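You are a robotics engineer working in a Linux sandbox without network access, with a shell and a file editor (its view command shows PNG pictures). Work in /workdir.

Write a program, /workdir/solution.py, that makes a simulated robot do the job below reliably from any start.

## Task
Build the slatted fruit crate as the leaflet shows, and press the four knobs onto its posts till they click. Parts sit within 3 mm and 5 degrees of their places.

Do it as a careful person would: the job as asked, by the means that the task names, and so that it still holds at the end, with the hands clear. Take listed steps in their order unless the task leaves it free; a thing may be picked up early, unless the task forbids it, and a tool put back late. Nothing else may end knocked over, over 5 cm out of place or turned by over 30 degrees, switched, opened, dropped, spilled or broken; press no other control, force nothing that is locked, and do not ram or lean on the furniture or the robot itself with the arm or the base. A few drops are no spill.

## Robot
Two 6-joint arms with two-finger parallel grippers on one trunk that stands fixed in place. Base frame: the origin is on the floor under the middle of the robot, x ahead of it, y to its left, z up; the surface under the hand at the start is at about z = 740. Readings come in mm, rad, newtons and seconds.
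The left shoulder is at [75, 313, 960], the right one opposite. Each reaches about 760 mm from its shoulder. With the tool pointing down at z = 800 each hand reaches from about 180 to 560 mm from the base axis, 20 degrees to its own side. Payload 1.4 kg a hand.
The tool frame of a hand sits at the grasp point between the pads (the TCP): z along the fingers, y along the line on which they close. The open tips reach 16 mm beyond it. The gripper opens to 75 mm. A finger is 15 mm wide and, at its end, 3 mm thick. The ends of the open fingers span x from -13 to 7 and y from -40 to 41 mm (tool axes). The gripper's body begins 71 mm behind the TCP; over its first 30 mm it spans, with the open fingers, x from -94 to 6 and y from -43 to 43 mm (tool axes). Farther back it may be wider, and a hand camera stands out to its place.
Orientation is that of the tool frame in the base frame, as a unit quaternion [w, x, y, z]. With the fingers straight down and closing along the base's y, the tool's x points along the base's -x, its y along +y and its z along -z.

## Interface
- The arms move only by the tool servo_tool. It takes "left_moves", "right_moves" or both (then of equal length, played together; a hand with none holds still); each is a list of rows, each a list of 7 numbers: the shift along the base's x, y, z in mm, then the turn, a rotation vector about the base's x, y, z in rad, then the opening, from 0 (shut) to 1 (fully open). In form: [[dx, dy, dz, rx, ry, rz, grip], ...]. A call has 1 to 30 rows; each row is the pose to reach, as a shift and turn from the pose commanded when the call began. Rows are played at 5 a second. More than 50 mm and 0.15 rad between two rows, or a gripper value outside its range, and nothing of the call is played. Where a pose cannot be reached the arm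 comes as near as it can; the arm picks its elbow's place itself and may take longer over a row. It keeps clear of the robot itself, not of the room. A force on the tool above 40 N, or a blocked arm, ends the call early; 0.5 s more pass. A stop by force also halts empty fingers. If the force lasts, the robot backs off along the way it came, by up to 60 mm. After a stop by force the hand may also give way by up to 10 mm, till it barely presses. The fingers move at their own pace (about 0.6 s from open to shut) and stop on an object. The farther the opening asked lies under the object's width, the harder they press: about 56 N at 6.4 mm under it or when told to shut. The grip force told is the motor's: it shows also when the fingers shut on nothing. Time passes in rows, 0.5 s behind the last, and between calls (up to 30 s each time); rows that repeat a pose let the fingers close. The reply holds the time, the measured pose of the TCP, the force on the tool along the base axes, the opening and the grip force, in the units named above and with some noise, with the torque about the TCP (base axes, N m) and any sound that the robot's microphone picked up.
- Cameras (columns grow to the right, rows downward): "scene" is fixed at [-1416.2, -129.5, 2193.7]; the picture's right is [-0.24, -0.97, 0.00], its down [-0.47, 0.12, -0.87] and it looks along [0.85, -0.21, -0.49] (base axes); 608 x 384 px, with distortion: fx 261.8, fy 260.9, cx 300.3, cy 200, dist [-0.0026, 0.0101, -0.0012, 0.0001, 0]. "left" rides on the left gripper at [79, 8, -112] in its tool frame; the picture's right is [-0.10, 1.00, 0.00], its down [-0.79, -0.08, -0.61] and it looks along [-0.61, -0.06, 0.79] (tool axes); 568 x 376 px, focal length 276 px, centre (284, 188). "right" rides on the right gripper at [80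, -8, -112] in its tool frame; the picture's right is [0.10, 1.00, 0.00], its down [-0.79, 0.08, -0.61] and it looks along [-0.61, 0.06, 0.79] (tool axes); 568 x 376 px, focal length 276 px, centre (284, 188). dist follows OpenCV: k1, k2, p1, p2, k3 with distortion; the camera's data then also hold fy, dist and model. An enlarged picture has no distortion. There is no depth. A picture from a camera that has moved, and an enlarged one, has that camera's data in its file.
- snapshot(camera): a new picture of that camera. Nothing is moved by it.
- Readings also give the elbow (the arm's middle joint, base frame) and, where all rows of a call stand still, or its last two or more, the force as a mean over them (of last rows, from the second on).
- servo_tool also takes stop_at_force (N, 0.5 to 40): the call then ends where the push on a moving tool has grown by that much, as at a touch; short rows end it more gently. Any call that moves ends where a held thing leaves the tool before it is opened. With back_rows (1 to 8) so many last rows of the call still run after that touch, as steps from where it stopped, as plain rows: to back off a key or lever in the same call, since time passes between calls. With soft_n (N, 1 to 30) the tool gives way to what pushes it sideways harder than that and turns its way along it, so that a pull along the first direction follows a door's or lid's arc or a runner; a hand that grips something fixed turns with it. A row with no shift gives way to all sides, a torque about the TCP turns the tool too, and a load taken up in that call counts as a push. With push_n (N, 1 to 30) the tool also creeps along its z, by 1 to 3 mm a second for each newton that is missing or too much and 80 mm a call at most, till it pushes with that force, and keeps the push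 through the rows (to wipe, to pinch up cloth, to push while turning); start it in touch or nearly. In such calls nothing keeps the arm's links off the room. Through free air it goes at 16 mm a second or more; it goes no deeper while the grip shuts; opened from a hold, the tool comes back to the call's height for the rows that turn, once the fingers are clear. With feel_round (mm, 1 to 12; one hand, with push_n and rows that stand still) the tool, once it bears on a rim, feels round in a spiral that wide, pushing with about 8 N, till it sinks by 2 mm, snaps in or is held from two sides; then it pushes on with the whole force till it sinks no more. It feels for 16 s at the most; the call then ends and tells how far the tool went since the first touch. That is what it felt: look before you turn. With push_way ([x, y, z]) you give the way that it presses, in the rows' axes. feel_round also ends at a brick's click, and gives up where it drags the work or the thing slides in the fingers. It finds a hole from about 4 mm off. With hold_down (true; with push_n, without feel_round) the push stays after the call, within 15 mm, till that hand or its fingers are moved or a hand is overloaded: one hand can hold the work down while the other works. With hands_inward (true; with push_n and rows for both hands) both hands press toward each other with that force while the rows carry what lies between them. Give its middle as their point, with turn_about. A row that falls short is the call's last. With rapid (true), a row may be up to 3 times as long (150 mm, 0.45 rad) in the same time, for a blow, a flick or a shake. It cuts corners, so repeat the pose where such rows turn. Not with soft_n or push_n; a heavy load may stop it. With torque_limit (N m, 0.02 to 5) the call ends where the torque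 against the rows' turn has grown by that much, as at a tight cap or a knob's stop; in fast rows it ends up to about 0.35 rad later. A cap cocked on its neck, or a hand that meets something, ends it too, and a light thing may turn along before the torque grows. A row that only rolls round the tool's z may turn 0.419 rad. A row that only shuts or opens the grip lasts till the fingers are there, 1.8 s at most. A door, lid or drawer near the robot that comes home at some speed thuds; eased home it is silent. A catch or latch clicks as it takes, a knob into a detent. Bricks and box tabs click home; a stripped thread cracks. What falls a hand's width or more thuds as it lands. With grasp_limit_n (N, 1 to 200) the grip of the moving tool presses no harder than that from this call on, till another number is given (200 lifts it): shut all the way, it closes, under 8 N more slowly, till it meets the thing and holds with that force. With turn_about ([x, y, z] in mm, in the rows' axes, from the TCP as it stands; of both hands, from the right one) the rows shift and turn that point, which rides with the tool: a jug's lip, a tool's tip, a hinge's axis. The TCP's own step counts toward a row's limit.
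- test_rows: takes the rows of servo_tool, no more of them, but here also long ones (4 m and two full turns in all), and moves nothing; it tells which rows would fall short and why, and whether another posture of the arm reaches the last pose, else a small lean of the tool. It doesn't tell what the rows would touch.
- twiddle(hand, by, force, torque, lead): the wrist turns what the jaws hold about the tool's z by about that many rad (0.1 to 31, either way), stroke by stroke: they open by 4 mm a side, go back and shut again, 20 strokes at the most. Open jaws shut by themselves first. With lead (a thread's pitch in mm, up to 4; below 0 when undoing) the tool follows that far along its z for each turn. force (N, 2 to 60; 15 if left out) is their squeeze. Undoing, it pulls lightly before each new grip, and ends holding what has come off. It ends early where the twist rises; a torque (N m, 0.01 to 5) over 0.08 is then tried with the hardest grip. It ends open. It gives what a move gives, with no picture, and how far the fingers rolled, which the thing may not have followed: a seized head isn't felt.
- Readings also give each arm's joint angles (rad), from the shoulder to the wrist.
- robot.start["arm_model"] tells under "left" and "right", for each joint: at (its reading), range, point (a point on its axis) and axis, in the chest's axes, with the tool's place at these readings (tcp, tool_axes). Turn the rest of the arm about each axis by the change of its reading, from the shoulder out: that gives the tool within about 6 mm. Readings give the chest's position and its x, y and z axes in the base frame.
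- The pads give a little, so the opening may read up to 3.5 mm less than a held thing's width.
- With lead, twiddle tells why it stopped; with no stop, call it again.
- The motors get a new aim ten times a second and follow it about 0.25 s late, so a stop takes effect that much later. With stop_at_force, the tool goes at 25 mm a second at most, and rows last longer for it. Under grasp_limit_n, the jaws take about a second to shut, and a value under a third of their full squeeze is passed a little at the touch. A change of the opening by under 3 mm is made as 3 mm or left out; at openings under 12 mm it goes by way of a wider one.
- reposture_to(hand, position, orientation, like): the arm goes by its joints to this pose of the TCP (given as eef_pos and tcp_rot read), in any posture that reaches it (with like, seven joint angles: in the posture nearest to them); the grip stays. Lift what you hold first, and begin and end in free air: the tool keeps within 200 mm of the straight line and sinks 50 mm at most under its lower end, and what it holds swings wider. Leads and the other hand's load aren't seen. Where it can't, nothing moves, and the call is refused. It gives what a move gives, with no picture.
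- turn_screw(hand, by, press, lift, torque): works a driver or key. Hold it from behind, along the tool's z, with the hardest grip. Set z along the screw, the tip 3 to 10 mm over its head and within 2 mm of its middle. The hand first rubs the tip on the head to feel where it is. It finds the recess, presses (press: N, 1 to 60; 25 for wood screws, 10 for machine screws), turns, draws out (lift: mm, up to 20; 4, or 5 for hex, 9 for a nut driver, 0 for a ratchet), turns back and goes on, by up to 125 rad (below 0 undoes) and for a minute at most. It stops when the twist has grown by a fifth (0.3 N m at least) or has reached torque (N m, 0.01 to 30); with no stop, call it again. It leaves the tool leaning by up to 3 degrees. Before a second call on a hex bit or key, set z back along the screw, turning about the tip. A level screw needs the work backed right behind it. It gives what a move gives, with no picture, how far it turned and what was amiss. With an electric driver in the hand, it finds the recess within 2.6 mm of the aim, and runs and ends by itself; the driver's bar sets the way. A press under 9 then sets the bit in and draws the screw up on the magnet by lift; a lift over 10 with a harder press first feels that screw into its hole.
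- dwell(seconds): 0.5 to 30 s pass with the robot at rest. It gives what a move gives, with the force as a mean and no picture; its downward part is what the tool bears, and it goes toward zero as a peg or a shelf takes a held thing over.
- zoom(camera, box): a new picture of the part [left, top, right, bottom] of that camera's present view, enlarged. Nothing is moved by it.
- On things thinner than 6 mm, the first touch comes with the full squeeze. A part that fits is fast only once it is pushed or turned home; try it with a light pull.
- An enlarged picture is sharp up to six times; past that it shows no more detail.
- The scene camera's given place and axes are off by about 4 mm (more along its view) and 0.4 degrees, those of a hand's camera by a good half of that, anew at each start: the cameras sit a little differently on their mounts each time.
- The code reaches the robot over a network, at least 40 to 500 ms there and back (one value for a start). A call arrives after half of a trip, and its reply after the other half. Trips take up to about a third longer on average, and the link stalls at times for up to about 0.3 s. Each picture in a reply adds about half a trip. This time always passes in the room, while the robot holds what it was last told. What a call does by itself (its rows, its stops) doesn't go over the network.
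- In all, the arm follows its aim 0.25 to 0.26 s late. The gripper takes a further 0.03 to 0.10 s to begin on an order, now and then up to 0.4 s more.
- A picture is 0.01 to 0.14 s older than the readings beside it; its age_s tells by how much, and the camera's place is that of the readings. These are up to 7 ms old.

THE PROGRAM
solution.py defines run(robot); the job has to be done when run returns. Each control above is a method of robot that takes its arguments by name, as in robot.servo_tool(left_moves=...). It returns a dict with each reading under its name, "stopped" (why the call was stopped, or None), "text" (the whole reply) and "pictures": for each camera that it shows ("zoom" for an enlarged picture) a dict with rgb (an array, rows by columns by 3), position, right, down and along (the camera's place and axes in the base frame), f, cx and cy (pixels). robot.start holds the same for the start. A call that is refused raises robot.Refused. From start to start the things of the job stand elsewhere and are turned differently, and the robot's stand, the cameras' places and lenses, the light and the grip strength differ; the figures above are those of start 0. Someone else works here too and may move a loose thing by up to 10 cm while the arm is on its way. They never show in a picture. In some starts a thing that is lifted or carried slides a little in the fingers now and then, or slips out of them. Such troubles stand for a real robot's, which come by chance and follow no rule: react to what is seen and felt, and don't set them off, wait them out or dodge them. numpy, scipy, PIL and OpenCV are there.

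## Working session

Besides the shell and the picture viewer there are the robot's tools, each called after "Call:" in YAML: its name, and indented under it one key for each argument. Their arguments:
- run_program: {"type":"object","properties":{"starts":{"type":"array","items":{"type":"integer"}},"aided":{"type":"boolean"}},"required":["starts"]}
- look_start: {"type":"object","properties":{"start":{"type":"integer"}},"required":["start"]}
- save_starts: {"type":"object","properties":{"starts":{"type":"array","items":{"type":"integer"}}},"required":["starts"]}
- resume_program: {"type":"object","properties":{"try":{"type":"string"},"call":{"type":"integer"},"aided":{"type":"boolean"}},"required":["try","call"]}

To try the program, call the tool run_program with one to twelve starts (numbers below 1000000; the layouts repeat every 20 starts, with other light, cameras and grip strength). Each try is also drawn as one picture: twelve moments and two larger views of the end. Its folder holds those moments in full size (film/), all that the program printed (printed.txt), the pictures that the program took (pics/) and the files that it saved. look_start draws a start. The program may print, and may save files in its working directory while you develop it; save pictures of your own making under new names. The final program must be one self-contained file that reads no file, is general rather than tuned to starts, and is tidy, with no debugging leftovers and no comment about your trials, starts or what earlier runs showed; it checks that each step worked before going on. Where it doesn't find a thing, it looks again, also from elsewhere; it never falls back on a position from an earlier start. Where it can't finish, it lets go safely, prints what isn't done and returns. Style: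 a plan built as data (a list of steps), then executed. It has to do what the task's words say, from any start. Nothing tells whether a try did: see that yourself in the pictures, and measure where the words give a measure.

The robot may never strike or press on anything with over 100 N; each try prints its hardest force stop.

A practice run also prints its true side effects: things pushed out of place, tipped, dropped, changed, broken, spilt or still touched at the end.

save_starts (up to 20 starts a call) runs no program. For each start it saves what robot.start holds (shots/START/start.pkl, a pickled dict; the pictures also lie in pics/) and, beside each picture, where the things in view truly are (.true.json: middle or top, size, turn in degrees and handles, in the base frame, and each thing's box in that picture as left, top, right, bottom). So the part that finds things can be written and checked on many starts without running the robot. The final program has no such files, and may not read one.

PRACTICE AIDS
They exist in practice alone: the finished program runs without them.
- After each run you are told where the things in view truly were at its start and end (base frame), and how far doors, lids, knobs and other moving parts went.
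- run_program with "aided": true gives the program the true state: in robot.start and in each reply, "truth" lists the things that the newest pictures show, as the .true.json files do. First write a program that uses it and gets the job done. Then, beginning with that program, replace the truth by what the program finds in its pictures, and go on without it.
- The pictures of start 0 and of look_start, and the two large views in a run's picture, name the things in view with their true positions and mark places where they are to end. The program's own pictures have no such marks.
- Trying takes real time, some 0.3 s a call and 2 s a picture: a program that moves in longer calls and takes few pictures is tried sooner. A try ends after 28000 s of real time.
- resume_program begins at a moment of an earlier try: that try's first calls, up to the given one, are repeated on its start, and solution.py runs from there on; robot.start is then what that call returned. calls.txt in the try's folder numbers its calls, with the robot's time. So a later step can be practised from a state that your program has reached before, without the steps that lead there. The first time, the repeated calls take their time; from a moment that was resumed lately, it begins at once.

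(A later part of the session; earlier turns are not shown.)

```bash
cd /workdir; wc -l src/*.py; cat src/a_geometry.py src/b_picture.py
```

```text
   264 src/a_geometry.py
    93 src/b_picture.py
   129 src/c_arm.py
   386 src/d_world.py
   298 src/e_search.py
   244 src/f_rig.py
   390 src/g_planner.py
   510 src/h_builder.py
    10 src/z_run.py
  2324 total
"""Builds the slatted fruit crate and presses the four knobs onto its posts.

The arms' readings are too coarse to thread a slat onto two posts, so every
step is guided by the hand cameras: a 3D model of all parts is fitted to the
edges in each picture, and one Kalman filter keeps the parts' poses together
with the arms' errors. The job is a list of steps (PLAN) that Builder executes.
Lengths are in mm and angles in rad; poses are 4 x 4 matrices.
"""
import functools
import itertools
from collections import namedtuple

import cv2
import numpy as np

HANDS = ("left", "right")
TABLE_Z = 740.0
SLAT_WIDTH, SLAT_HEIGHT = 24.0, 18.0
HOLE_RADIUS, HOLE_INSET = 6.0, 15.0
SLAT_LENGTH = {"short": 190.0, "long": 260.0}
POST_X, POST_Y = 115.0, 80.0
POST_RADIUS, POST_TOP = 5.0, 139.0
RUNNER_HEIGHT = 15.0
KNOB_RADIUS, KNOB_HEIGHT, KNOB_DEPTH = 12.0, 24.0, 14.5
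BACKGROUND, WOOD, BROWN, RED, GREEN, BLACK = range(6)
UP = np.array([0.0, 0.0, 1.0])


# ---------------------------------------------------------------- geometry

def rot(vector):
    return cv2.Rodrigues(np.asarray(vector, float))[0]


def rotvec(matrix):
    return cv2.Rodrigues(np.ascontiguousarray(matrix[:3, :3]))[0].ravel()


def frame(position=(0, 0, 0), rotation=np.eye(3)):
    pose = np.eye(4)
    pose[:3, :3], pose[:3, 3] = rotation, position
    return pose


def flat(x, y, z, yaw):
    """A level pose, or many of them."""
    x, y, z, yaw = np.broadcast_arrays(x, y, z, yaw)
    cos, sin, zero = np.cos(yaw), np.sin(yaw), np.zeros(yaw.shape)
    rows = [cos, -sin, zero, x, sin, cos, zero, y, zero, zero, zero + 1, z, zero, zero, zero, zero + 1]
    return np.stack(rows, axis=-1).reshape(*yaw.shape, 4, 4)


def pitched(angle):
    return frame(rotation=rot((0, angle, 0)))


def grid(*axes):
    return np.stack(np.meshgrid(*axes, indexing="ij"), axis=-1).reshape(-1, len(axes)).astype(float)


def inv(pose):
    return frame(-pose[:3, :3].T @ pose[:3, 3], pose[:3, :3].T)


def apply(pose, points):
    """Points taken through a pose, or through each of many poses."""
    shift = pose[:3, 3] if pose.ndim == 2 else pose[..., None, :3, 3]
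    return np.asarray(points, float) @ np.swapaxes(pose[..., :3, :3], -1, -2) + shift


def yaw_of(pose):
    return np.arctan2(pose[..., 1, 0], pose[..., 0, 0])


def heading_of(pose):
    """The yaw of a pose that may be pitched by any angle."""
    return np.arctan2(-pose[..., 0, 1], pose[..., 1, 1])


def wrap(angle, period=2 * np.pi):
    return (angle + period / 2) % period - period / 2


def norm(vectors):
    return np.linalg.norm(vectors, axis=-1)


def unit(vectors):
    return vectors / (norm(vectors)[..., None] + 1e-12)


def difference(goal, pose):
    """The shift and the turn, in base axes, that take pose to goal."""
    return np.r_[goal[:3, 3] - pose[:3, 3], rotvec(goal[:3, :3] @ pose[:3, :3].T)]


def separation(first, second, lever=0.0):
    """How far apart two poses are; a turn counts as the arc that it makes at this lever."""
    return norm(difference(first, second) * np.repeat([1, lever], 3))


def displaced(pose, step):
    return frame(pose[:3, 3] + step[:3], rot(step[3:]) @ pose[:3, :3])


def raised(pose, height):
    return frame(UP * height) @ pose


def line(start, goal, step, turn=0.11):
    """Poses along the straight way to goal, at most step and turn apart."""
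    way = difference(goal, start)
    count = int(max(norm(way[:3]) / step, norm(way[3:]) / turn)) + 1
    return [displaced(start, way * k / count) for k in range(1, count + 1)]


def twists(axes, centre):
    """Twists (6 x 6) of shifts along three axes and of turns about them at centre."""
    return np.block([[axes, np.cross(centre, axes.T).T], [np.zeros((3, 3)), axes]])


def tool_down(heading, tilt=0.0):
    """Fingers down, camera looking toward heading, tips swung that way by tilt."""
    return rot(UP * heading) @ rot((0, -tilt, 0)) @ np.diag([-1.0, 1.0, -1.0])


class Solid:
    """A convex solid through stacked polygons, with sample points on its edges."""

    def __init__(self, rings, colour, spacing=3.0):
        rings = np.asarray(rings, float)
        self.colour = colour
        self.corners = rings.reshape(-1, 3)
        self.centre = self.corners.mean(0)
        self.radius = norm(self.corners - self.centre).max()
        bands, n = len(rings) - 1, rings.shape[1]
        ahead = np.roll(rings, -1, axis=1)
        sides = unit(np.cross(ahead[:-1] - rings[:-1], rings[1:] - rings[:-1]))
        self.normals = np.vstack([sides.reshape(-1, 3), -UP, UP])
        self.offsets = (self.normals @ self.corners.T).max(1)
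        edges = []
        for k, i in itertools.product(range(bands + 1), range(n)):
            below = (k - 1) * n + i if k else bands * n
            above = k * n + i if k < bands else bands * n + 1
            edges.append((rings[k, i], ahead[k, i], below, above))
            if k < bands:
                edges.append((rings[k, i], rings[k + 1, i], k * n + (i - 1) % n, k * n + i))
        points, steps, faces = [], [], []
        for a, b, *pair in edges:
            count = max(1, round(norm(b - a) / spacing))
            points += [a + (b - a) * (j + 0.5) / count for j in range(count)]
            steps += [(b - a) / count] * count
            faces += [pair] * count
        self.points, self.steps, self.faces = np.array(points), np.array(steps), np.array(faces)
        self.sharp = (self.normals[self.faces[:, 0]] * self.normals[self.faces[:, 1]]).sum(1) < 0.3

    def hit(self, origin, rays):
        """How far each unit ray goes before it enters the solid (inf if it misses), and by which face."""
        distance, face = np.full(len(rays), np.inf), np.zeros(len(rays), int)
        to_centre = self.centre - origin
        near = np.flatnonzero(to_centre @ to_centre - (rays @ to_centre) ** 2 < self.radius ** 2)
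        slope = rays[near] @ self.normals.T
        t = (self.offsets - self.normals @ origin) / np.where(np.abs(slope) < 1e-9, 1e-9, slope)
        entries = np.where(slope < 0, t, -np.inf)
        enter, leave = entries.max(1), np.where(slope < 0, np.inf, t).min(1)
        distance[near] = np.where((enter < leave) & (enter > 0), enter, np.inf)
        face[near] = entries.argmax(1)
        return distance, face

    def clearance(self, points):
        """A lower bound of the points' distances from the solid; negative inside."""
        return (points @ self.normals.T - self.offsets).max(-1)


def rectangle(x0, x1, y0, y1, z):
    return [(x0, y0, z), (x1, y0, z), (x1, y1, z), (x0, y1, z)]


def circle(x, y, z, radius, n=20):
    angles = np.arange(n) * 2 * np.pi / n
    return np.c_[x + radius * np.cos(angles), y + radius * np.sin(angles), np.full(n, z)]


def box(x, y, length, width, z0, z1, colour):
    outline = (x - length / 2, x + length / 2, y - width / 2, y + width / 2)
    return Solid([rectangle(*outline, z0), rectangle(*outline, z1)], colour)


def turned(x, y, profile, colour):
    return Solid([circle(x, y, z, radius) for z, radius in profile], colour)


POSTS = [(i * POST_X, j * POST_Y) for i, j in ((1, 1), (1, -1), (-1, -1), (-1, 1))]


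def crate_solids():
    """The crate floor; its origin lies on the table and its x runs along the runners."""
    runners = [box(0, j * POST_Y, 260, 24, 0, RUNNER_HEIGHT, WOOD) for j in (-1, 1)]
    boards = [box(i * 50.0, 0, 39.6, 183.6, RUNNER_HEIGHT, RUNNER_HEIGHT + 6, WOOD) for i in (-1.5, -0.5, 0.5, 1.5)]
    gaps = [box(0, 0, 150, 182, RUNNER_HEIGHT, RUNNER_HEIGHT + 5.5, BLACK)]
    profile = [(RUNNER_HEIGHT, POST_RADIUS), (POST_TOP - 6, POST_RADIUS), (POST_TOP, 3.0)]
    return runners + boards + gaps + [turned(x, y, profile, BROWN) for x, y in POSTS]


def knob_solids():
    half = KNOB_HEIGHT / 2
    return [turned(0, 0, [(-half, KNOB_RADIUS), (half - 3, KNOB_RADIUS), (half, KNOB_RADIUS - 3)], BROWN)]


@functools.lru_cache(None)
def gripper_solids(opening):
    """Rail and fingers in the tool frame."""
    solids = [box(-43.5, 0, 101, 88, -101, -64, BLACK)]
    sections = [(-66, -94, 29.0), (-48, -62, 23.0), (-18, -26, 9.0), (16, -5, 3.0)]
    for side, pair in itertools.product((-1, 1), zip(sections, sections[1:])):
        rings = [rectangle(back, 7, *sorted((side * opening / 2, side * (opening / 2 + thick))), z)
                 for z, back, thick in pair]
        solids.append(Solid(rings, BLACK, spacing=8.0))
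    return solids


WRIST = turned(-44, 0, [(-250, 45.0), (-101, 34.0)], BLACK)
CAMERA = [box(79, 0, 44, 50, -136, -94, BLACK), box(20, 0, 100, 30, -134, -114, BLACK)]


# A knob stands, is upside down, or lies on its side in one of many directions.
STANCES = np.array([np.eye(4), pitched(np.pi), *flat(0, 0, 0, np.arange(24) * np.pi / 12) @ pitched(np.pi / 2)])
CERTAIN = 150.0  # the largest lead of one stance's odds over another's


def unlike_stances(pose):
    return STANCES[:, :3, 2] @ pose[:3, 2] < 0.8


class Part:
    """A part. Its pose (None while unknown) is relative to its parent: the table (None), an arm or the crate.

    It has a seat once it is known to sit in its place on the crate.
    """

    def __init__(self, kind, colour):
        self.kind, self.colour = kind, colour
        self.parent = self.pose = self.last_pose = self.slot = None
        self.seat = None
        self.rims = np.zeros((0, 2, 3))
        if kind == "crate":
            self.solids, self.size = crate_solids(), np.array([260.0, 184.0, POST_TOP])
        elif kind == "knob":
            self.solids, self.size = knob_solids(), np.full(3, KNOB_HEIGHT)
            self.odds = -CERTAIN * unlike_stances(np.eye(4))
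        else:
            self.size = np.array([SLAT_LENGTH[kind], SLAT_WIDTH, SLAT_HEIGHT])
            self.solids = [box(0, 0, *self.size[:2], -SLAT_HEIGHT / 2, SLAT_HEIGHT / 2, colour)]
            self.holes = np.array([(i * (self.size[0] / 2 - HOLE_INSET), 0, 0) for i in (-1, 1)])
            rims = [circle(x, 0, z * SLAT_HEIGHT / 2, HOLE_RADIUS, 16)[::z]
                    for x in self.holes[:, 0] for z in (-1, 1)]
            self.rims = np.vstack([np.stack([r, (np.roll(r, -1, 0) - np.roll(r, 1, 0)) / 2], 1) for r in rims])
        points = np.vstack([p for solid in self.solids for p in (solid.corners, solid.points)])
        self.cloud = points[np.unique(points // 4, axis=0, return_index=True)[1]]

    def __repr__(self):
        name = {WOOD: "plain ", RED: "red ", GREEN: "green "}.get(self.colour)
        return f"{self.kind} {name}slat" if self.kind in SLAT_LENGTH else self.kind


# ---------------------------------------------------------------- pictures

# log(R/G), log(B/G) and log brightness of each colour's lit face, relative to the table
SHADES = np.array([(0, 0, -0.2), (0.25, -0.44, 0.15), (0.42, -0.40, -0.4),
                   (1.15, -0.18, -0.45), (-0.75, -0.53, -0.7), (0, 0, -1.2)])


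def lookup(image, pixels):
    """Bilinear samples of an image at pixels (rows x columns x 2)."""
    return cv2.remap(image, (pixels - 0.5).astype(np.float32), None, cv2.INTER_LINEAR,
                     borderMode=cv2.BORDER_REPLICATE)


class Picture:
    """A hand camera's picture, with its colours measured against the grey of the table."""

    def __init__(self, data, grey=None):
        self.f, self.centre = data["f"], np.array([data["cx"], data["cy"]])
        self.read_pose = frame(data["position"], rot(rotvec(np.array([data[k] for k in ("right", "down", "along")]).T)))
        rgb = data["rgb"]
        if data.get("dist") is not None:
            lens = np.array([[self.f, 0, data["cx"]], [0, data.get("fy", self.f), data["cy"]], [0, 0, 1]])
            ideal = np.array([[self.f, 0, data["cx"]], [0, self.f, data["cy"]], [0, 0, 1]])
            rgb = cv2.undistort(rgb, lens, np.array(data["dist"], float), None, ideal)
        self.size = np.array(rgb.shape[1::-1])
        self.rgb = cv2.GaussianBlur(rgb.astype(np.float32), (0, 0), 0.6)
        logs = np.log(self.rgb + 8)
        shades = np.dstack([logs[..., 0] - logs[..., 1], logs[..., 2] - logs[..., 1], logs.mean(2)])
        if grey is None:
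            table = (norm(shades[..., :2]) < 0.22) & (shades[..., 2] > 4.3) & (shades[..., 2] < 5.15)
            grey = np.median(shades[table], axis=0) if table.sum() > 500 else np.array([0, 0, 4.8])
        self.grey = grey
        self.shades = (shades - grey).astype(np.float32)
        red, blue, _ = cv2.split(cv2.GaussianBlur(self.shades, (0, 0), 0.7))
        is_red = np.clip((red - 0.55) / 0.25, 0, 1)
        is_green = np.clip((-red - blue - 0.35) / 0.4, 0, 1) * (red < -0.1) * (blue < -0.05)
        is_wood = np.clip((-blue - 0.16) / 0.14, 0, 1) * (red > 0.03) * (1 - is_red)
        none = np.zeros_like(red)
        self.maps = np.stack([none, is_wood, is_wood, is_red, is_green, none])

    def project(self, points):
        """Pixels of points given in the camera's frame."""
        return self.f * points[..., :2] / np.maximum(points[..., 2:], 1.0) + self.centre

    def rays(self, pixels):
        slopes = (np.asarray(pixels, float) - self.centre) / self.f
        return unit(np.concatenate([slopes, np.ones_like(slopes[..., :1])], axis=-1))

    def contains(self, pixels, margin=0):
        return ((pixels >= margin) & (pixels < self.size - margin)).all(-1)

    def cover(self, solids, pose, margin):
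        """Mask of solids whose frame has the given pose in the camera's frame, grown by margin pixels."""
        mask = np.zeros(self.size[::-1], np.uint8)
        for solid in solids:
            points = apply(pose, np.vstack([solid.corners, solid.points]))
            points = points[points[:, 2] > 15]
            if len(points) > 2:
                outline = cv2.convexHull(np.clip(self.project(points), -9000, 9000).astype(np.int32))
                cv2.fillConvexPoly(mask, outline, 1)
        size = 2 * int(margin) + 1
        return cv2.dilate(mask, cv2.getStructuringElement(cv2.MORPH_ELLIPSE, (size, size))).astype(bool)

    def profiles(self, edges, pixels, span):
        """Along each model edge point's normal, in half pixels: the colours, and how like that edge the picture is."""
        line = pixels[:, None] + np.arange(-span - 2, span + 2.1, 0.5)[:, None] * edges.normal[:, None]
        along = (edges.normal[:, ::-1] * (1, -1))[:, None]
        shades, rgb = (sum(lookup(image, line + k * along) for k in (-1, 0, 1)) / 3
                       for image in (self.shades, self.rgb))
        inner, outer = shades[:, :-8], shades[:, 8:]
        expected = edges.outside - edges.inside
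        weighted = expected * edges.trust
        contrast = ((outer - inner) * weighted[:, None]).sum(2) / (expected * weighted).sum(1)[:, None]
        slack = 0.12 + 0.3 * norm(edges.inside[:, :2])
        misfit = norm(inner[..., :2] - edges.inside[:, None, :2]) / slack[:, None]
        return rgb, np.tanh(1.3 * contrast) * np.exp(-0.5 * misfit ** 2)

    def find_edges(self, edges, pixels, reach):
        """For each model edge point, the offset along its normal to the real edge, and how well that matches."""
        span = int(np.ceil(reach.max())) + 2
        rgb, quality = self.profiles(edges, pixels, span)
        offsets = np.arange(-span, span + 0.1, 0.5)
        nearness = np.exp(-0.8 * (offsets / reach[:, None]) ** 2) * (np.abs(offsets) <= reach[:, None])
        best, rows = (quality * nearness).argmax(1), np.arange(len(pixels))

        direction = unit(rgb[rows, best + 8] - rgb[rows, best])
        slope = ((rgb[:, 2:] - rgb[:, :-2]) * direction[:, None]).sum(2)
        window = best[:, None] + np.arange(7)
        peak = np.clip(window[rows, slope[rows[:, None], window].argmax(1)], 1, slope.shape[1] - 2)
        before, top, after = (slope[rows, peak + k] for k in (-1, 0, 1))
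        fine = np.clip((after - before) / np.maximum(2 * (2 * top - before - after), 1e-3), -1, 1)
        return -span - 2 + 0.5 * (peak + 1 + fine), np.clip(quality[rows, best], 0, 1) * (top > 1.5)
```

```bash
cd /workdir; cat src/c_arm.py src/d_world.py
```

```text
# ---------------------------------------------------------------- arms

JOINTS = [0, 1, 3, 4, 5, 6]
# An arm's unknown errors: where it stands, its joints' zeros, their sag and
# their present play, and how its camera sits on the gripper.
STAND, ZERO, SAG, PLAY, MOUNT = slice(0, 3), slice(3, 9), slice(9, 15), slice(15, 21), slice(21, 27)
ARM_SIGMA = np.r_[1.0, 1.0, 3.0, [0.012] * 3, [0.035] * 3, [0.004] * 6, [0.004] * 3, [0.012] * 3,
                  [2.5] * 3, [0.004] * 3]
# The robot keeps its hands off itself: these points of a hand stay so far from the bar that
# carries the arms, and the last of them, the camera, so far from the shoulder's housing.
HAND_POINTS = [(-38, 0, 0), (-20, 0, -85), (38, 0, -115), (79, 0, -112)]
BAR_GAPS, SHOULDER_GAP = (88, 88, 88, 44), 98
REACH_MARGIN = 0.1


def cross_matrices(axes):
    return np.cross(np.eye(3), axes[:, None, :])


class Arm:
    """One arm: its kinematics, its last readings and the estimate of its errors."""

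    def __init__(self, hand, start):
        self.hand, self.side = hand, 1 if hand == "left" else -1
        model = start["arm_model"][hand]
        chest = frame(start["chest position"], np.array(start["chest axes"]).T)
        self.home, self.limits = np.array(model["at"])[JOINTS], np.array(model["range"])[JOINTS]
        self.points = apply(chest, np.array(model["point"])[JOINTS])
        self.axes = unit(np.array(model["axis"])[JOINTS] @ chest[:3, :3].T)
        self.crosses = cross_matrices(self.axes)
        self.home_pose = frame(start[hand + "_eef_pos"],
                               rot(rotvec(chest[:3, :3] @ np.array(model["tool_axes"]).T)))
        tool, points, _ = self.chain(np.array([0, 0, 1, 1, 1, 0]) * np.pi / 2)
        self.shoulder = points[0]
        self.bar_corner = np.abs(self.shoulder) + (89, 129, -113)
        self.offset, upper, fore, link = np.diff(points[:5], axis=0)
        self.upper, self.fore, self.link = norm(upper), norm(fore), -link[2]
        self.straight_elbow = np.arctan2(fore[2], fore[0])
        self.wrist = apply(inv(tool), (*points[5, :2], points[4, 2]))
        self.mount = inv(self.home_pose) @ Picture(start["pictures"][hand]).read_pose
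        self.errors, self.slot = np.zeros(len(ARM_SIGMA)), None
        self.grip, self.load = 1.0, None
        self.read(start)

    def read(self, reply):
        w, *vector = unit(np.array(reply[self.hand + "_tcp_rot"], float))
        turn = unit(np.array(vector)) * 2 * np.arctan2(norm(vector), w)
        self.read_pose = frame(reply[self.hand + "_eef_pos"], rot(turn))
        self.angles = np.array(reply[self.hand + "_joint angles"])[JOINTS]
        self.opening = round(reply[self.hand + "_opening"])
        self.force = np.array(reply[self.hand + "_wrist_force"])

    def chain(self, angles):
        """The tool's pose and the joints' points and axes at these angles."""
        turn = (angles - self.home)[:, None, None]
        turns = np.eye(3) + np.sin(turn) * self.crosses + (1 - np.cos(turn)) * self.crosses @ self.crosses
        rotation, shift = np.eye(3), np.zeros(3)
        points, axes = np.empty((6, 3)), np.empty((6, 3))
        for i in range(6):
            points[i], axes[i] = rotation @ self.points[i] + shift, rotation @ self.axes[i]
            rotation = rotation @ turns[i]
            shift = points[i] - rotation @ self.points[i]
        return frame(shift, rotation) @ self.home_pose, points, axes

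    def solve(self, poses):
        """Joint angles for tool poses, and their margin (rad) from the limits, a straight elbow and the robot's body."""
        x, y, z, position = np.moveaxis(poses[..., :3, :], -1, 0)
        wrist = position + poses[..., :3, :3] @ self.wrist - self.shoulder
        outward = unit(wrist * (1, 1, 0))
        pitch = np.arctan2((z * outward).sum(-1), z[..., 2]) % (2 * np.pi)
        out = norm(wrist[..., :2]) - self.offset[0] - self.link * np.sin(pitch)
        up = wrist[..., 2] - self.offset[2] - self.link * np.cos(pitch)
        cosine = (out ** 2 + up ** 2 - self.upper ** 2 - self.fore ** 2) / (2 * self.upper * self.fore)
        bend = np.arccos(np.clip(cosine, -1, 1))
        lean = np.arctan2(out, up) - np.arctan2(self.fore * np.sin(bend), self.upper + self.fore * np.cos(bend))
        elbow = bend + self.straight_elbow
        back = outward * np.cos(pitch)[..., None] - UP * np.sin(pitch)[..., None]
        angles = np.stack([-self.side * np.arctan2(wrist[..., 1], wrist[..., 0]), lean, elbow, pitch - lean - elbow,
                           np.pi / 2 + self.side * np.arcsin(np.clip(np.cross(outward, z)[..., 2], -1, 1)),
                           self.side * np.arctan2((back * y).sum(-1), (back * x).sum(-1))], axis=-1)
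        room = np.minimum(angles - self.limits[:, 0], self.limits[:, 1] - angles).min(-1)
        stretch = bend / 3 - np.maximum(cosine - 1, 0)
        return angles, np.min([room, stretch, REACH_MARGIN + self.body_gap(poses) / 150], axis=0)

    def body_gap(self, poses):
        """How much nearer to the robot's body the hand may come at these tool poses."""
        points = apply(poses, HAND_POINTS)
        from_bar = norm(np.maximum(np.abs(points) - self.bar_corner, 0)) - BAR_GAPS
        camera = points[..., -1, :] - self.shoulder
        from_shoulder = np.hypot(norm(camera[..., :2]), np.maximum(camera[..., 2] - 60, 0)) - SHOULDER_GAP
        return np.minimum(from_bar.min(-1), from_shoulder)

    def moments(self, angles):
        """Each joint's load by gravity, in arbitrary units near 1."""
        pose, points, axes = self.chain(angles)
        masses = [(2, points[2], 1.0), (3, points[3], 0.8), (6, apply(pose, (-44, 0, -100)), 1.0)]
        return sum(weight * (np.cross(place - points, -UP) * axes).sum(1) * (np.arange(6) < last)
                   for last, place, weight in masses) / np.array([1, 800, 400, 150, 100, 100])

    def joint_errors(self, angles):
        return self.errors[ZERO] + self.errors[SAG] * self.moments(angles) + self.errors[PLAY]

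    def correction(self, angles):
        """Takes a pose that is read at these angles to where it truly is."""
        true = self.chain(angles + self.joint_errors(angles))[0]
        return frame(self.errors[STAND]) @ true @ inv(self.chain(angles)[0])

    def tool(self):
        return self.correction(self.angles) @ self.read_pose

    def as_read(self, pose):
        """What the readings will say when the tool truly is at pose."""
        angles = self.solve(frame(-self.errors[STAND]) @ pose)[0]
        return inv(self.correction(angles - self.joint_errors(angles))) @ pose

    def camera_in_tool(self):
        return displaced(self.mount, self.errors[MOUNT])

    def camera(self):
        return self.tool() @ self.camera_in_tool()

    def jacobian(self, of_camera):
        """Twists of the tool, or of its camera, per unit of each error."""
        _, points, axes = self.chain(self.angles)
        joints = np.vstack([np.cross(points, axes).T, axes.T])
        mount = twists(self.tool()[:3, :3], self.camera()[:3, 3]) * of_camera
        return np.hstack([np.eye(6, 3), joints, joints * self.moments(self.angles), joints, mount])


# ---------------------------------------------------------------- the model of the table

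FAR = 30.0  # clearances are told up to this
CLOSE_RANGE = 300.0  # up to this distance a camera tells the details of a part
GRAZE = 2.0  # fingertips may come this much nearer to the table than to parts
CONTOUR, CREASE, RIM = range(3)
Edges = namedtuple("Edges", "owner point normal inside outside trust colour outline weight")
Support = namedtuple("Support", "length share")
UNSEEN = Support(0, 0)


def resting(shift, turn):
    """Uncertainty of a part that lies flat."""
    return np.array([shift, shift, 0.05, 2e-4, 2e-4, turn])


def lying(part, pose, shift):
    """Uncertainty of a part that has been found or left on the table or on other parts."""
    sigma = resting(shift, shift / 100 if part.kind != "knob" else 0.15 if abs(pose[2, 2]) < 0.5 else 1e-3)
    if pose[2, 3] > TABLE_Z + 13:
        sigma[2:5] = 5.0, 0.08, 0.08
    return sigma


def in_hand(shift, turn):
    """Uncertainty of a part between the pads, which leave it free only in their plane."""
    return np.array([shift, 0.05 * shift, shift, 0.08 * turn, turn, 0.08 * turn])


def perched(part):
    """Uncertainty of a part that may have caught anywhere on its posts."""
    return np.array([2.0, 2.0, 25.0, 0.1, 0.1, 1e-3 if part.kind == "knob" else 0.04])


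class World:
    """Kalman filter over the arms' errors and the parts' poses, fed by edges in pictures."""

    def __init__(self, arms, stock):
        self.arms, self.stock = arms, stock
        sigma = []
        for thing in arms + stock:
            own = ARM_SIGMA if thing in arms else np.ones(6)
            thing.slot = len(sigma) + np.arange(len(own))
            sigma.extend(own)
        self.cov = np.diag(np.square(sigma))
        # The model's axes turn with the right arm's first joint, whose error thus passes to the left arm.
        left, right = (arm.slot[[STAND.start, ZERO.start]] for arm in arms)
        self.cov[left, left], self.cov[right, right] = np.square([(6.0, 0.016), (0.5, 0.001)])

    @property
    def parts(self):
        """The parts whose place is known."""
        return [p for p in self.stock if p.pose is not None and (p.parent not in self.stock or p.parent.pose is not None)]

    def put(self, part, parent, pose, sigma):
        part.parent, part.pose = parent, pose
        self.cov[part.slot], self.cov[:, part.slot] = 0, 0
        self.loosen(part, sigma)

    def put_as_seen(self, part, pose, arm, sigma):
        """Puts a part on the table where a camera has seen it, so that it shares that camera's error."""
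        self.put(part, None, pose, sigma)
        twist, eye = self.jacobian(arm, of_camera=True), arm.camera()[:3, 3]
        ends = []
        for point in apply(pose, [(-50, 0, 0), (50, 0, 0)]):
            motion = twist[:3] + np.cross(twist[3:].T, point).T
            ends.append(motion - np.outer((point - eye) / (point - eye)[2], motion[2]))
        mix = np.eye(len(self.cov))
        mix[part.slot[:2]] += (ends[0] + ends[1])[:2] / 2
        mix[part.slot[5]] += np.cross(UP, pose[:3, 0]) @ (ends[1] - ends[0]) / 100
        self.cov = mix @ self.cov @ mix.T

    def forget(self, part):
        part.last_pose, part.parent, part.pose = self.pose(part), None, None

    def on(self, parent):
        return [part for part in self.parts if part.parent is parent]

    def loosen(self, part, sigma):
        self.cov[part.slot, part.slot] += np.square(sigma)

    def arm_moved(self, arm, travel):
        """A joint that has turned sits anew in its play."""
        kept = np.exp(-np.abs(travel) / 0.05 - norm(travel) / 0.5)
        index = arm.slot[PLAY]
        arm.errors[PLAY] *= kept
        self.cov[index] *= kept[:, None]
        self.cov[:, index] *= kept
        self.cov[index, index] += ARM_SIGMA[PLAY] ** 2 * (1.01 - kept ** 2)

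    def parent_pose(self, part):
        if part.parent is None:
            return np.eye(4)
        return part.parent.tool() if part.parent in self.arms else self.pose(part.parent)

    def pose(self, part):
        return self.parent_pose(part) @ part.pose

    def jacobian(self, thing, of_camera=False):
        """Twists of a part, a tool or a camera per unit of each unknown."""
        result = np.zeros((6, len(self.cov)))
        if thing in self.arms:
            result[:, thing.slot] = thing.jacobian(of_camera)
        elif thing is not None:
            result = self.jacobian(thing.parent)
            result[:, thing.slot] = twists(self.parent_pose(thing)[:3, :3], self.pose(thing)[:3, 3])
        return result

    def shift(self, step):
        for arm in self.arms:
            arm.errors = arm.errors + step[arm.slot]
        for part in self.parts:
            part.pose = displaced(part.pose, step[part.slot])

    def save(self):
        return self.cov.copy(), [arm.errors.copy() for arm in self.arms], [(p, p.pose) for p in self.stock]

    def restore(self, saved):
        cov, errors, poses = saved
        self.cov = cov.copy()
        for arm, values in zip(self.arms, errors):
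            arm.errors = values.copy()
        for part, pose in poses:
            part.pose = pose

    def is_taken(self, point):
        return any(solid.clearance(apply(inv(self.pose(part)), point)) < 10 for part in self.parts for solid in part.solids)

    def clearances(self, tools, opening, load=None, ignore=(), planned=()):
        """For each tool pose, how far the hand and its load stay from the known and the planned parts.

        The load and the planned parts are pairs of a part and its pose.
        """
        bodies = [(solid, np.eye(4)) for solid in gripper_solids(opening) + CAMERA + [WRIST]]
        if load:
            bodies += [(solid, load[1]) for solid in load[0].solids]
        corners = np.vstack([apply(pose, solid.corners) for solid, pose in bodies])
        others = [(p, self.pose(p)) for p in self.parts if p not in ignore and p.parent not in self.arms]
        others += planned
        cloud = np.vstack([apply(pose, p.cloud) for p, pose in others] + [np.zeros((0, 3))])
        obstacles = [(solid, inv(pose), apply(pose, solid.centre)) for p, pose in others for solid in p.solids]
        result = []
        for tool in tools:
            tips = apply(tool, corners)
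            nearest = min(FAR, tips[:, 2].min() - TABLE_Z + GRAZE)
            around = cloud[((cloud > tips.min(0) - FAR) & (cloud < tips.max(0) + FAR)).all(1)]
            for solid, pose in bodies if len(around) else ():
                nearest = min(nearest, solid.clearance(apply(inv(tool @ pose), around)).min())
            low = tips[tips[:, 2] < TABLE_Z + POST_TOP + FAR]
            for solid, into, centre in obstacles if len(low) else ():
                if norm(centre - tool[:3, 3]) < solid.radius + 220:
                    nearest = min(nearest, solid.clearance(apply(into, low)).min())
            result.append(nearest)
        return np.array(result)

    # -- what a camera should see

    def cast(self, camera, rays):
        """For rays in the camera's frame: distance, part number, colour and shade of what they meet."""
        distance, owner = np.full(len(rays), 1e4), np.full(len(rays), -1)
        colour, lit = np.zeros(len(rays), int), np.ones(len(rays))
        for number, part in enumerate(self.parts):
            pose = self.pose(part)
            view = inv(pose) @ camera
            local = rays @ view[:3, :3].T
            for solid in part.solids:
                reach, face = solid.hit(view[:3, 3], local)
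                nearer = reach < distance
                distance[nearer], owner[nearer], colour[nearer] = reach[nearer], number, solid.colour
                lit[nearer] = solid.normals[face[nearer]] @ pose[2, :3]
        for part in self.on(self.stock[0]):
            at = apply(inv(self.pose(part)) @ camera, rays * distance[:, None])
            beneath = (np.abs(at[:, :2]) < part.size[:2] / 2 + 3).all(1) & (at[:, 2] < -part.size[2] / 2 - 2)
            lit[beneath & (owner >= 0)] = 0
        return distance, owner, colour, SHADES[colour] - 0.4 * (1 - lit)[:, None] * UP

    def blind(self, arm, picture):
        """Masks of what the grippers hide: of all parts, and of the part in the hand."""
        scale = picture.f / 276
        tool, own = inv(arm.camera_in_tool()), gripper_solids(arm.opening)
        hidden = picture.cover(own, tool, 8 * scale)
        other = self.arms[1 - self.arms.index(arm)]
        hidden |= picture.cover(gripper_solids(other.opening) + [WRIST], inv(arm.camera()) @ other.tool(), 14 * scale)
        return hidden, picture.cover(own[:1], tool, 2 * scale)

    def explained(self, camera, picture, parts=None):
        """Mask of the parts whose place is known, or of some of them."""
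        mask = np.zeros(picture.size[::-1], bool)
        for part in self.parts if parts is None else parts:
            mask |= picture.cover(part.solids, inv(camera) @ self.pose(part), 2)
        return mask

    def facing_edges(self, part, eye):
        """A part's edge points as seen from eye: points, steps along the edge, steps inward, colour and kind."""
        groups = []
        for solid in (s for s in part.solids if s.colour != BLACK):
            facing = (solid.normals @ eye > solid.offsets)[solid.faces]
            for kind, show in (CONTOUR, facing[:, 0] != facing[:, 1]), (CREASE, facing.all(1) & solid.sharp):
                points = solid.points[show]
                groups.append((points, solid.steps[show], 0.02 * (solid.centre - points), solid.colour, kind))
        if len(part.rims) and not isinstance(part.parent, Part):
            show = (eye[2] - part.rims[:, 0, 2]) * np.sign(part.rims[:, 0, 2]) > 0.25 * norm(eye)
            points, steps = part.rims[show, 0], part.rims[show, 1]
            groups.append((points, steps, 0.1 * (points * (1, 1, 0) - part.holes[(points[:, 0] > 0) * 1]), part.colour, RIM))
        points, steps, inward, colours, kinds = zip(*groups)
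        counts = [len(group) for group in points]
        return np.vstack(points), np.vstack(steps), np.vstack(inward), np.repeat(colours, counts), np.repeat(kinds, counts)

    def edges(self, arm, picture, blind):
        """The model's edge points that this picture should show, with the shades on their two sides."""
        camera, found = arm.camera(), []
        for number, part in enumerate(self.parts):
            view = inv(camera) @ self.pose(part)
            points, steps, inward, colour, kind = self.facing_edges(part, inv(view)[:3, 3])
            at = apply(view, points)
            pixels = picture.project(at)
            step, inward = (picture.project(apply(view, points + way)) - pixels for way in (steps, inward))
            normal = unit(step[:, ::-1] * (1, -1))
            normal *= np.where((normal * inward).sum(1) > 0, -1, 1)[:, None]
            stride = np.maximum(1, (3.5 // np.maximum(norm(step), 0.3)).astype(int))
            keep = (at[:, 2] > 30) & picture.contains(pixels, 4) & (np.arange(len(points)) % stride == 0)
            keep[keep] = ~blind[part.parent is arm][tuple(pixels[keep].astype(int).T[::-1])]
            found.append([column[keep] for column in (np.full(len(at), number), points, at, normal, colour, kind,
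                                                      norm(step) * stride)])
        owner, point, at, normal, colour, kind, length = (np.concatenate(column) for column in zip(*found))
        pixels, depth, n = picture.project(at), norm(at), len(owner)
        probes = np.vstack([pixels - 1.5 * normal, pixels + 1.5 * normal])
        distance, met, met_colour, shade = self.cast(camera, picture.rays(probes))
        inside, outside, beyond = shade[:n], shade[n:], met_colour[n:]
        keep = (met[:n] == owner) & (met_colour[:n] == colour) & (np.abs(distance[:n] - depth) < 0.05 * depth)
        keep &= distance[n:] > 0.96 * depth
        alike = (beyond == colour) & (kind == CONTOUR)
        outside[alike] -= 0.45 * UP
        outside[kind == RIM] -= 0.8 * UP
        trust = np.where((beyond == BACKGROUND)[:, None], (1, 1, 0.0), (1, 1, 0.4))
        if arm.load is not None:
            fingers = picture.cover(gripper_solids(arm.opening)[1:], inv(arm.camera_in_tool()), 2)
            by_finger = fingers[tuple(probes[n:].astype(int).T[::-1])]
            outside[by_finger], trust[by_finger], alike[by_finger] = SHADES[BLACK], (1, 1, 0.1), False
            keep &= ~by_finger | (arm.load.kind != "knob")
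        keep &= (((outside - inside) ** 2 * trust).sum(1) > 0.02) & (~alike | (distance[n:] > depth + 6))
        outline = np.maximum(beyond, WOOD + (beyond > 0) * 1) != np.maximum(colour, BROWN)
        weight = np.minimum(length / 10, 1.0) * np.where(beyond == colour, 0.7, 1.0)
        return Edges(*(c[keep] for c in (owner, point, normal, inside, outside, trust, colour, outline, weight)))

    def linearise(self, arm, picture, edges):
        """The edge points' pixels and depths, and how the pixels move per unit of each unknown."""
        camera, own = arm.camera(), self.jacobian(arm, of_camera=True)
        at, motion = np.zeros((len(edges.owner), 3)), np.zeros((len(edges.owner), 3, len(self.cov)))
        for number in np.unique(edges.owner):
            part, rows = self.parts[number], edges.owner == number
            points = apply(self.pose(part), edges.point[rows])
            twist = self.jacobian(part) - own
            at[rows] = apply(inv(camera), points)
            motion[rows] = camera[:3, :3].T @ (twist[:3] - cross_matrices(points) @ twist[3:])
        slopes = at[:, :2, None] / at[:, 2:, None]
        return picture.project(at), at[:, 2], (motion[:, :2] - slopes * motion[:, 2:]) * picture.f / at[:, 2:, None]

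    # -- fitting

    def _search(self, motion, score):
        """A random search, from coarse to fine, for the change of the unknowns whose pixel shifts score best."""
        root = np.linalg.cholesky(self.cov)
        variances, mixes = np.linalg.eigh(root.T @ motion.T @ motion @ root / len(motion))
        count = np.clip((variances > 0.5).sum(), 1, 8)
        spreads, changes = np.sqrt(variances[-count:]), root @ mixes[:, -count:]
        modes, random = (motion @ changes).T, np.random.default_rng(0)
        trials = np.vstack([np.zeros(count), 1.3 * random.normal(size=(3000, count))])
        for blur in (4.0, 4.0, 2.5, 2.5, 1.5):
            elite = trials[np.argsort((trials ** 2).sum(1) - score(trials @ modes, blur))[:30]]
            steps = np.minimum(0.6, 0.45 * blur / spreads) * random.normal(size=(1000, count))
            trials = np.vstack([elite, elite[random.integers(30, size=1000)] + steps])
        return changes @ elite[0]

    def _guesses(self, arm, picture, blind):
        """Starting points for a fit: no change, the best match of all edges, and that of the coloured areas."""
        edges = self.edges(arm, picture, blind)
        guesses = [np.zeros(len(self.cov))]
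        if len(edges.owner) < 20:
            return guesses
        pixels, _, motion = self.linearise(arm, picture, edges)
        across = (motion * edges.normal[:, :, None]).sum(1)
        span, seen = 24, (~blind[0]).astype(np.float32)
        likeness = np.maximum(picture.profiles(edges, pixels, span)[1], 0) ** 2 * edges.weight[:, None]
        some = np.arange(len(pixels))[::1 + len(pixels) // 700]
        outline = np.flatnonzero(edges.outline)[::1 + edges.outline.sum() // 400]

        def edge_score(shifts, blur):
            smooth = cv2.GaussianBlur(likeness[some], (31, 1), 2 * blur - 2)
            return smooth[np.arange(len(some)), np.clip(2 * (shifts + span) + 0.5, 0, 4 * span).astype(int)].sum(1)

        def area_score(shifts, blur):
            maps = np.stack([cv2.GaussianBlur(m * seen, (0, 0), blur) for m in picture.maps])
            maps /= cv2.GaussianBlur(seen, (0, 0), blur) + 0.02
            moved, step = pixels[outline] + shifts.reshape(len(shifts), -1, 2), blur * edges.normal[outline]
            inner, outer = (np.clip(moved + sign * step, 0, picture.size - 1).astype(int).T for sign in (-1, 1))
            colour = edges.colour[outline, None]
            return (maps[colour, inner[1], inner[0]] - maps[colour, outer[1], outer[0]]).sum(0)

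        found = [self._search(across[some], edge_score)]
        if len(outline) >= 20:
            found.append(self._search(motion[outline].reshape(-1, len(self.cov)), area_score))
        for guess in found:
            if all(np.percentile(np.abs(across @ (guess - other)), 90) > 1.5 for other in guesses):
                guesses.append(guess)
        return guesses

    def _refine(self, arm, picture, blind, moved):
        """Fits the model's edges to the real ones from a guess. Gives a score and each part's support."""
        prior = np.linalg.inv(self.cov)
        self.shift(moved)
        for limit in (5.0, 4.0, 3.0, 2.0):
            edges = self.edges(arm, picture, blind)
            if len(edges.owner) < 10:
                self.shift(-moved)
                return -np.inf, {}
            pixels, depth, motion = self.linearise(arm, picture, edges)
            rows = (motion * edges.normal[:, :, None]).sum(1)
            reach = np.clip(1.5 + 2.5 * np.sqrt((rows @ self.cov * rows).sum(1)), 2.0, limit)
            offset, quality = picture.find_edges(edges, pixels, reach)
            noise = np.hypot(0.35, 0.15 * picture.f / depth)
            step = np.zeros(len(prior))
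            for width in (1.0, 0.6, 0.4, 0.3):
                inlier = 1 / (1 + ((offset - rows @ step) / np.maximum(1.6 * noise, width * reach)) ** 2) ** 2
                weight = edges.weight * inlier * np.clip(2.5 * quality - 0.5, 0, 1) / noise ** 2
                information = prior + rows.T * weight @ rows
                step = np.linalg.solve(information, rows.T @ (weight * offset) - prior @ moved)
            self.shift(step)
            moved = moved + step
        cov = np.linalg.inv(information)
        self.cov = (cov + cov.T) / 2
        good = (quality > 0.3) & (np.abs(offset - rows @ step) < 2.5 * noise + 0.3)
        length = edges.weight * 10 * depth / picture.f * np.where(edges.outline, 1.0, 0.4)
        self.traces.append((edges, pixels + (rows @ step)[:, None] * edges.normal, offset - rows @ step, quality, good))  # DEV
        support = {}
        for number in np.unique(edges.owner):
            part, own = self.parts[number], edges.owner == number
            zones = [own]
            if part.kind in SLAT_LENGTH and part.parent is None:
                across = own & (np.abs(edges.point[:, 1]) < SLAT_WIDTH / 2 - 0.5)
                ends = [across & (way * edges.point[:, 0] > 0) for way in (-1, 1)]
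                zones += [end for end in ends if length[end].sum() > 30 and depth[end].mean() < CLOSE_RANGE]
            support[part] = Support(length[own].sum(), min(np.average(good[z], weights=length[z]) for z in zones))
        return edges.weight @ (good * quality - 0.3) - 0.15 * moved @ prior @ moved, support

    def fit(self, arm, picture):
        """Fits the model to a picture. Gives each part's visible edge length and the share of it that was found."""
        if not self.parts:
            return {}
        self.traces = []  # DEV
        blind, before, results = self.blind(arm, picture), self.save(), []
        for guess in self._guesses(arm, picture, blind):
            self.restore(before)
            results.append((*self._refine(arm, picture, blind, guess), self.save()))
        _, support, after = max(results, key=lambda result: result[0])
        self.scores = np.array([r[0] for r in results]); self.trace = self.traces[min(self.scores.argmax(), len(self.traces) - 1)] if self.traces else None  # DEV
        self.restore(after)
        return support

    def fit_fingertips(self, arm, pictures):
        """Finds how the camera sits on the gripper from where the open fingertips are in its pictures."""
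        light = np.minimum(np.max([p.shades[..., 2] + 2 * norm(p.shades[..., :2]) for p in pictures], axis=0), 0.1)
        tips = grid([7.0], [-39.4, 39.4], [11.0])

        def expected(errors):
            return pictures[0].project(apply(inv(displaced(arm.mount, errors)), tips))

        found = []
        for corner in expected(np.zeros(6)).astype(int) - (22, 20):
            window = light[corner[1]:corner[1] + 48, corner[0]:corner[0] + 44]
            labels = cv2.connectedComponents((window < np.percentile(window[-12:], 20) / 2).astype(np.uint8))[1]
            finger = np.bincount(labels[-1], labels[-1] > 0).argmax()
            found.append(np.argwhere(labels == finger)[:60].mean(0)[::-1] + 0.5 + corner)
        now = expected(arm.errors[MOUNT])
        rows = np.zeros((4, len(self.cov)))
        for index, step in zip(arm.slot[MOUNT], 1e-4 * np.eye(6)):
            rows[:, index] = (expected(arm.errors[MOUNT] + step) - now).ravel() / 1e-4
        miss, spread = (found - now).ravel(), rows @ self.cov @ rows.T + 0.8 ** 2 * np.eye(4)
        self.tipdev = np.array(found).ravel().round(1), miss.round(1), round(miss @ np.linalg.solve(spread, miss), 1)  # DEV
        if miss @ np.linalg.solve(spread, miss) > 25:
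            return False
        gain = self.cov @ rows.T @ np.linalg.inv(spread)
        self.shift(gain @ miss)
        self.cov -= gain @ spread @ gain.T
        return True
```

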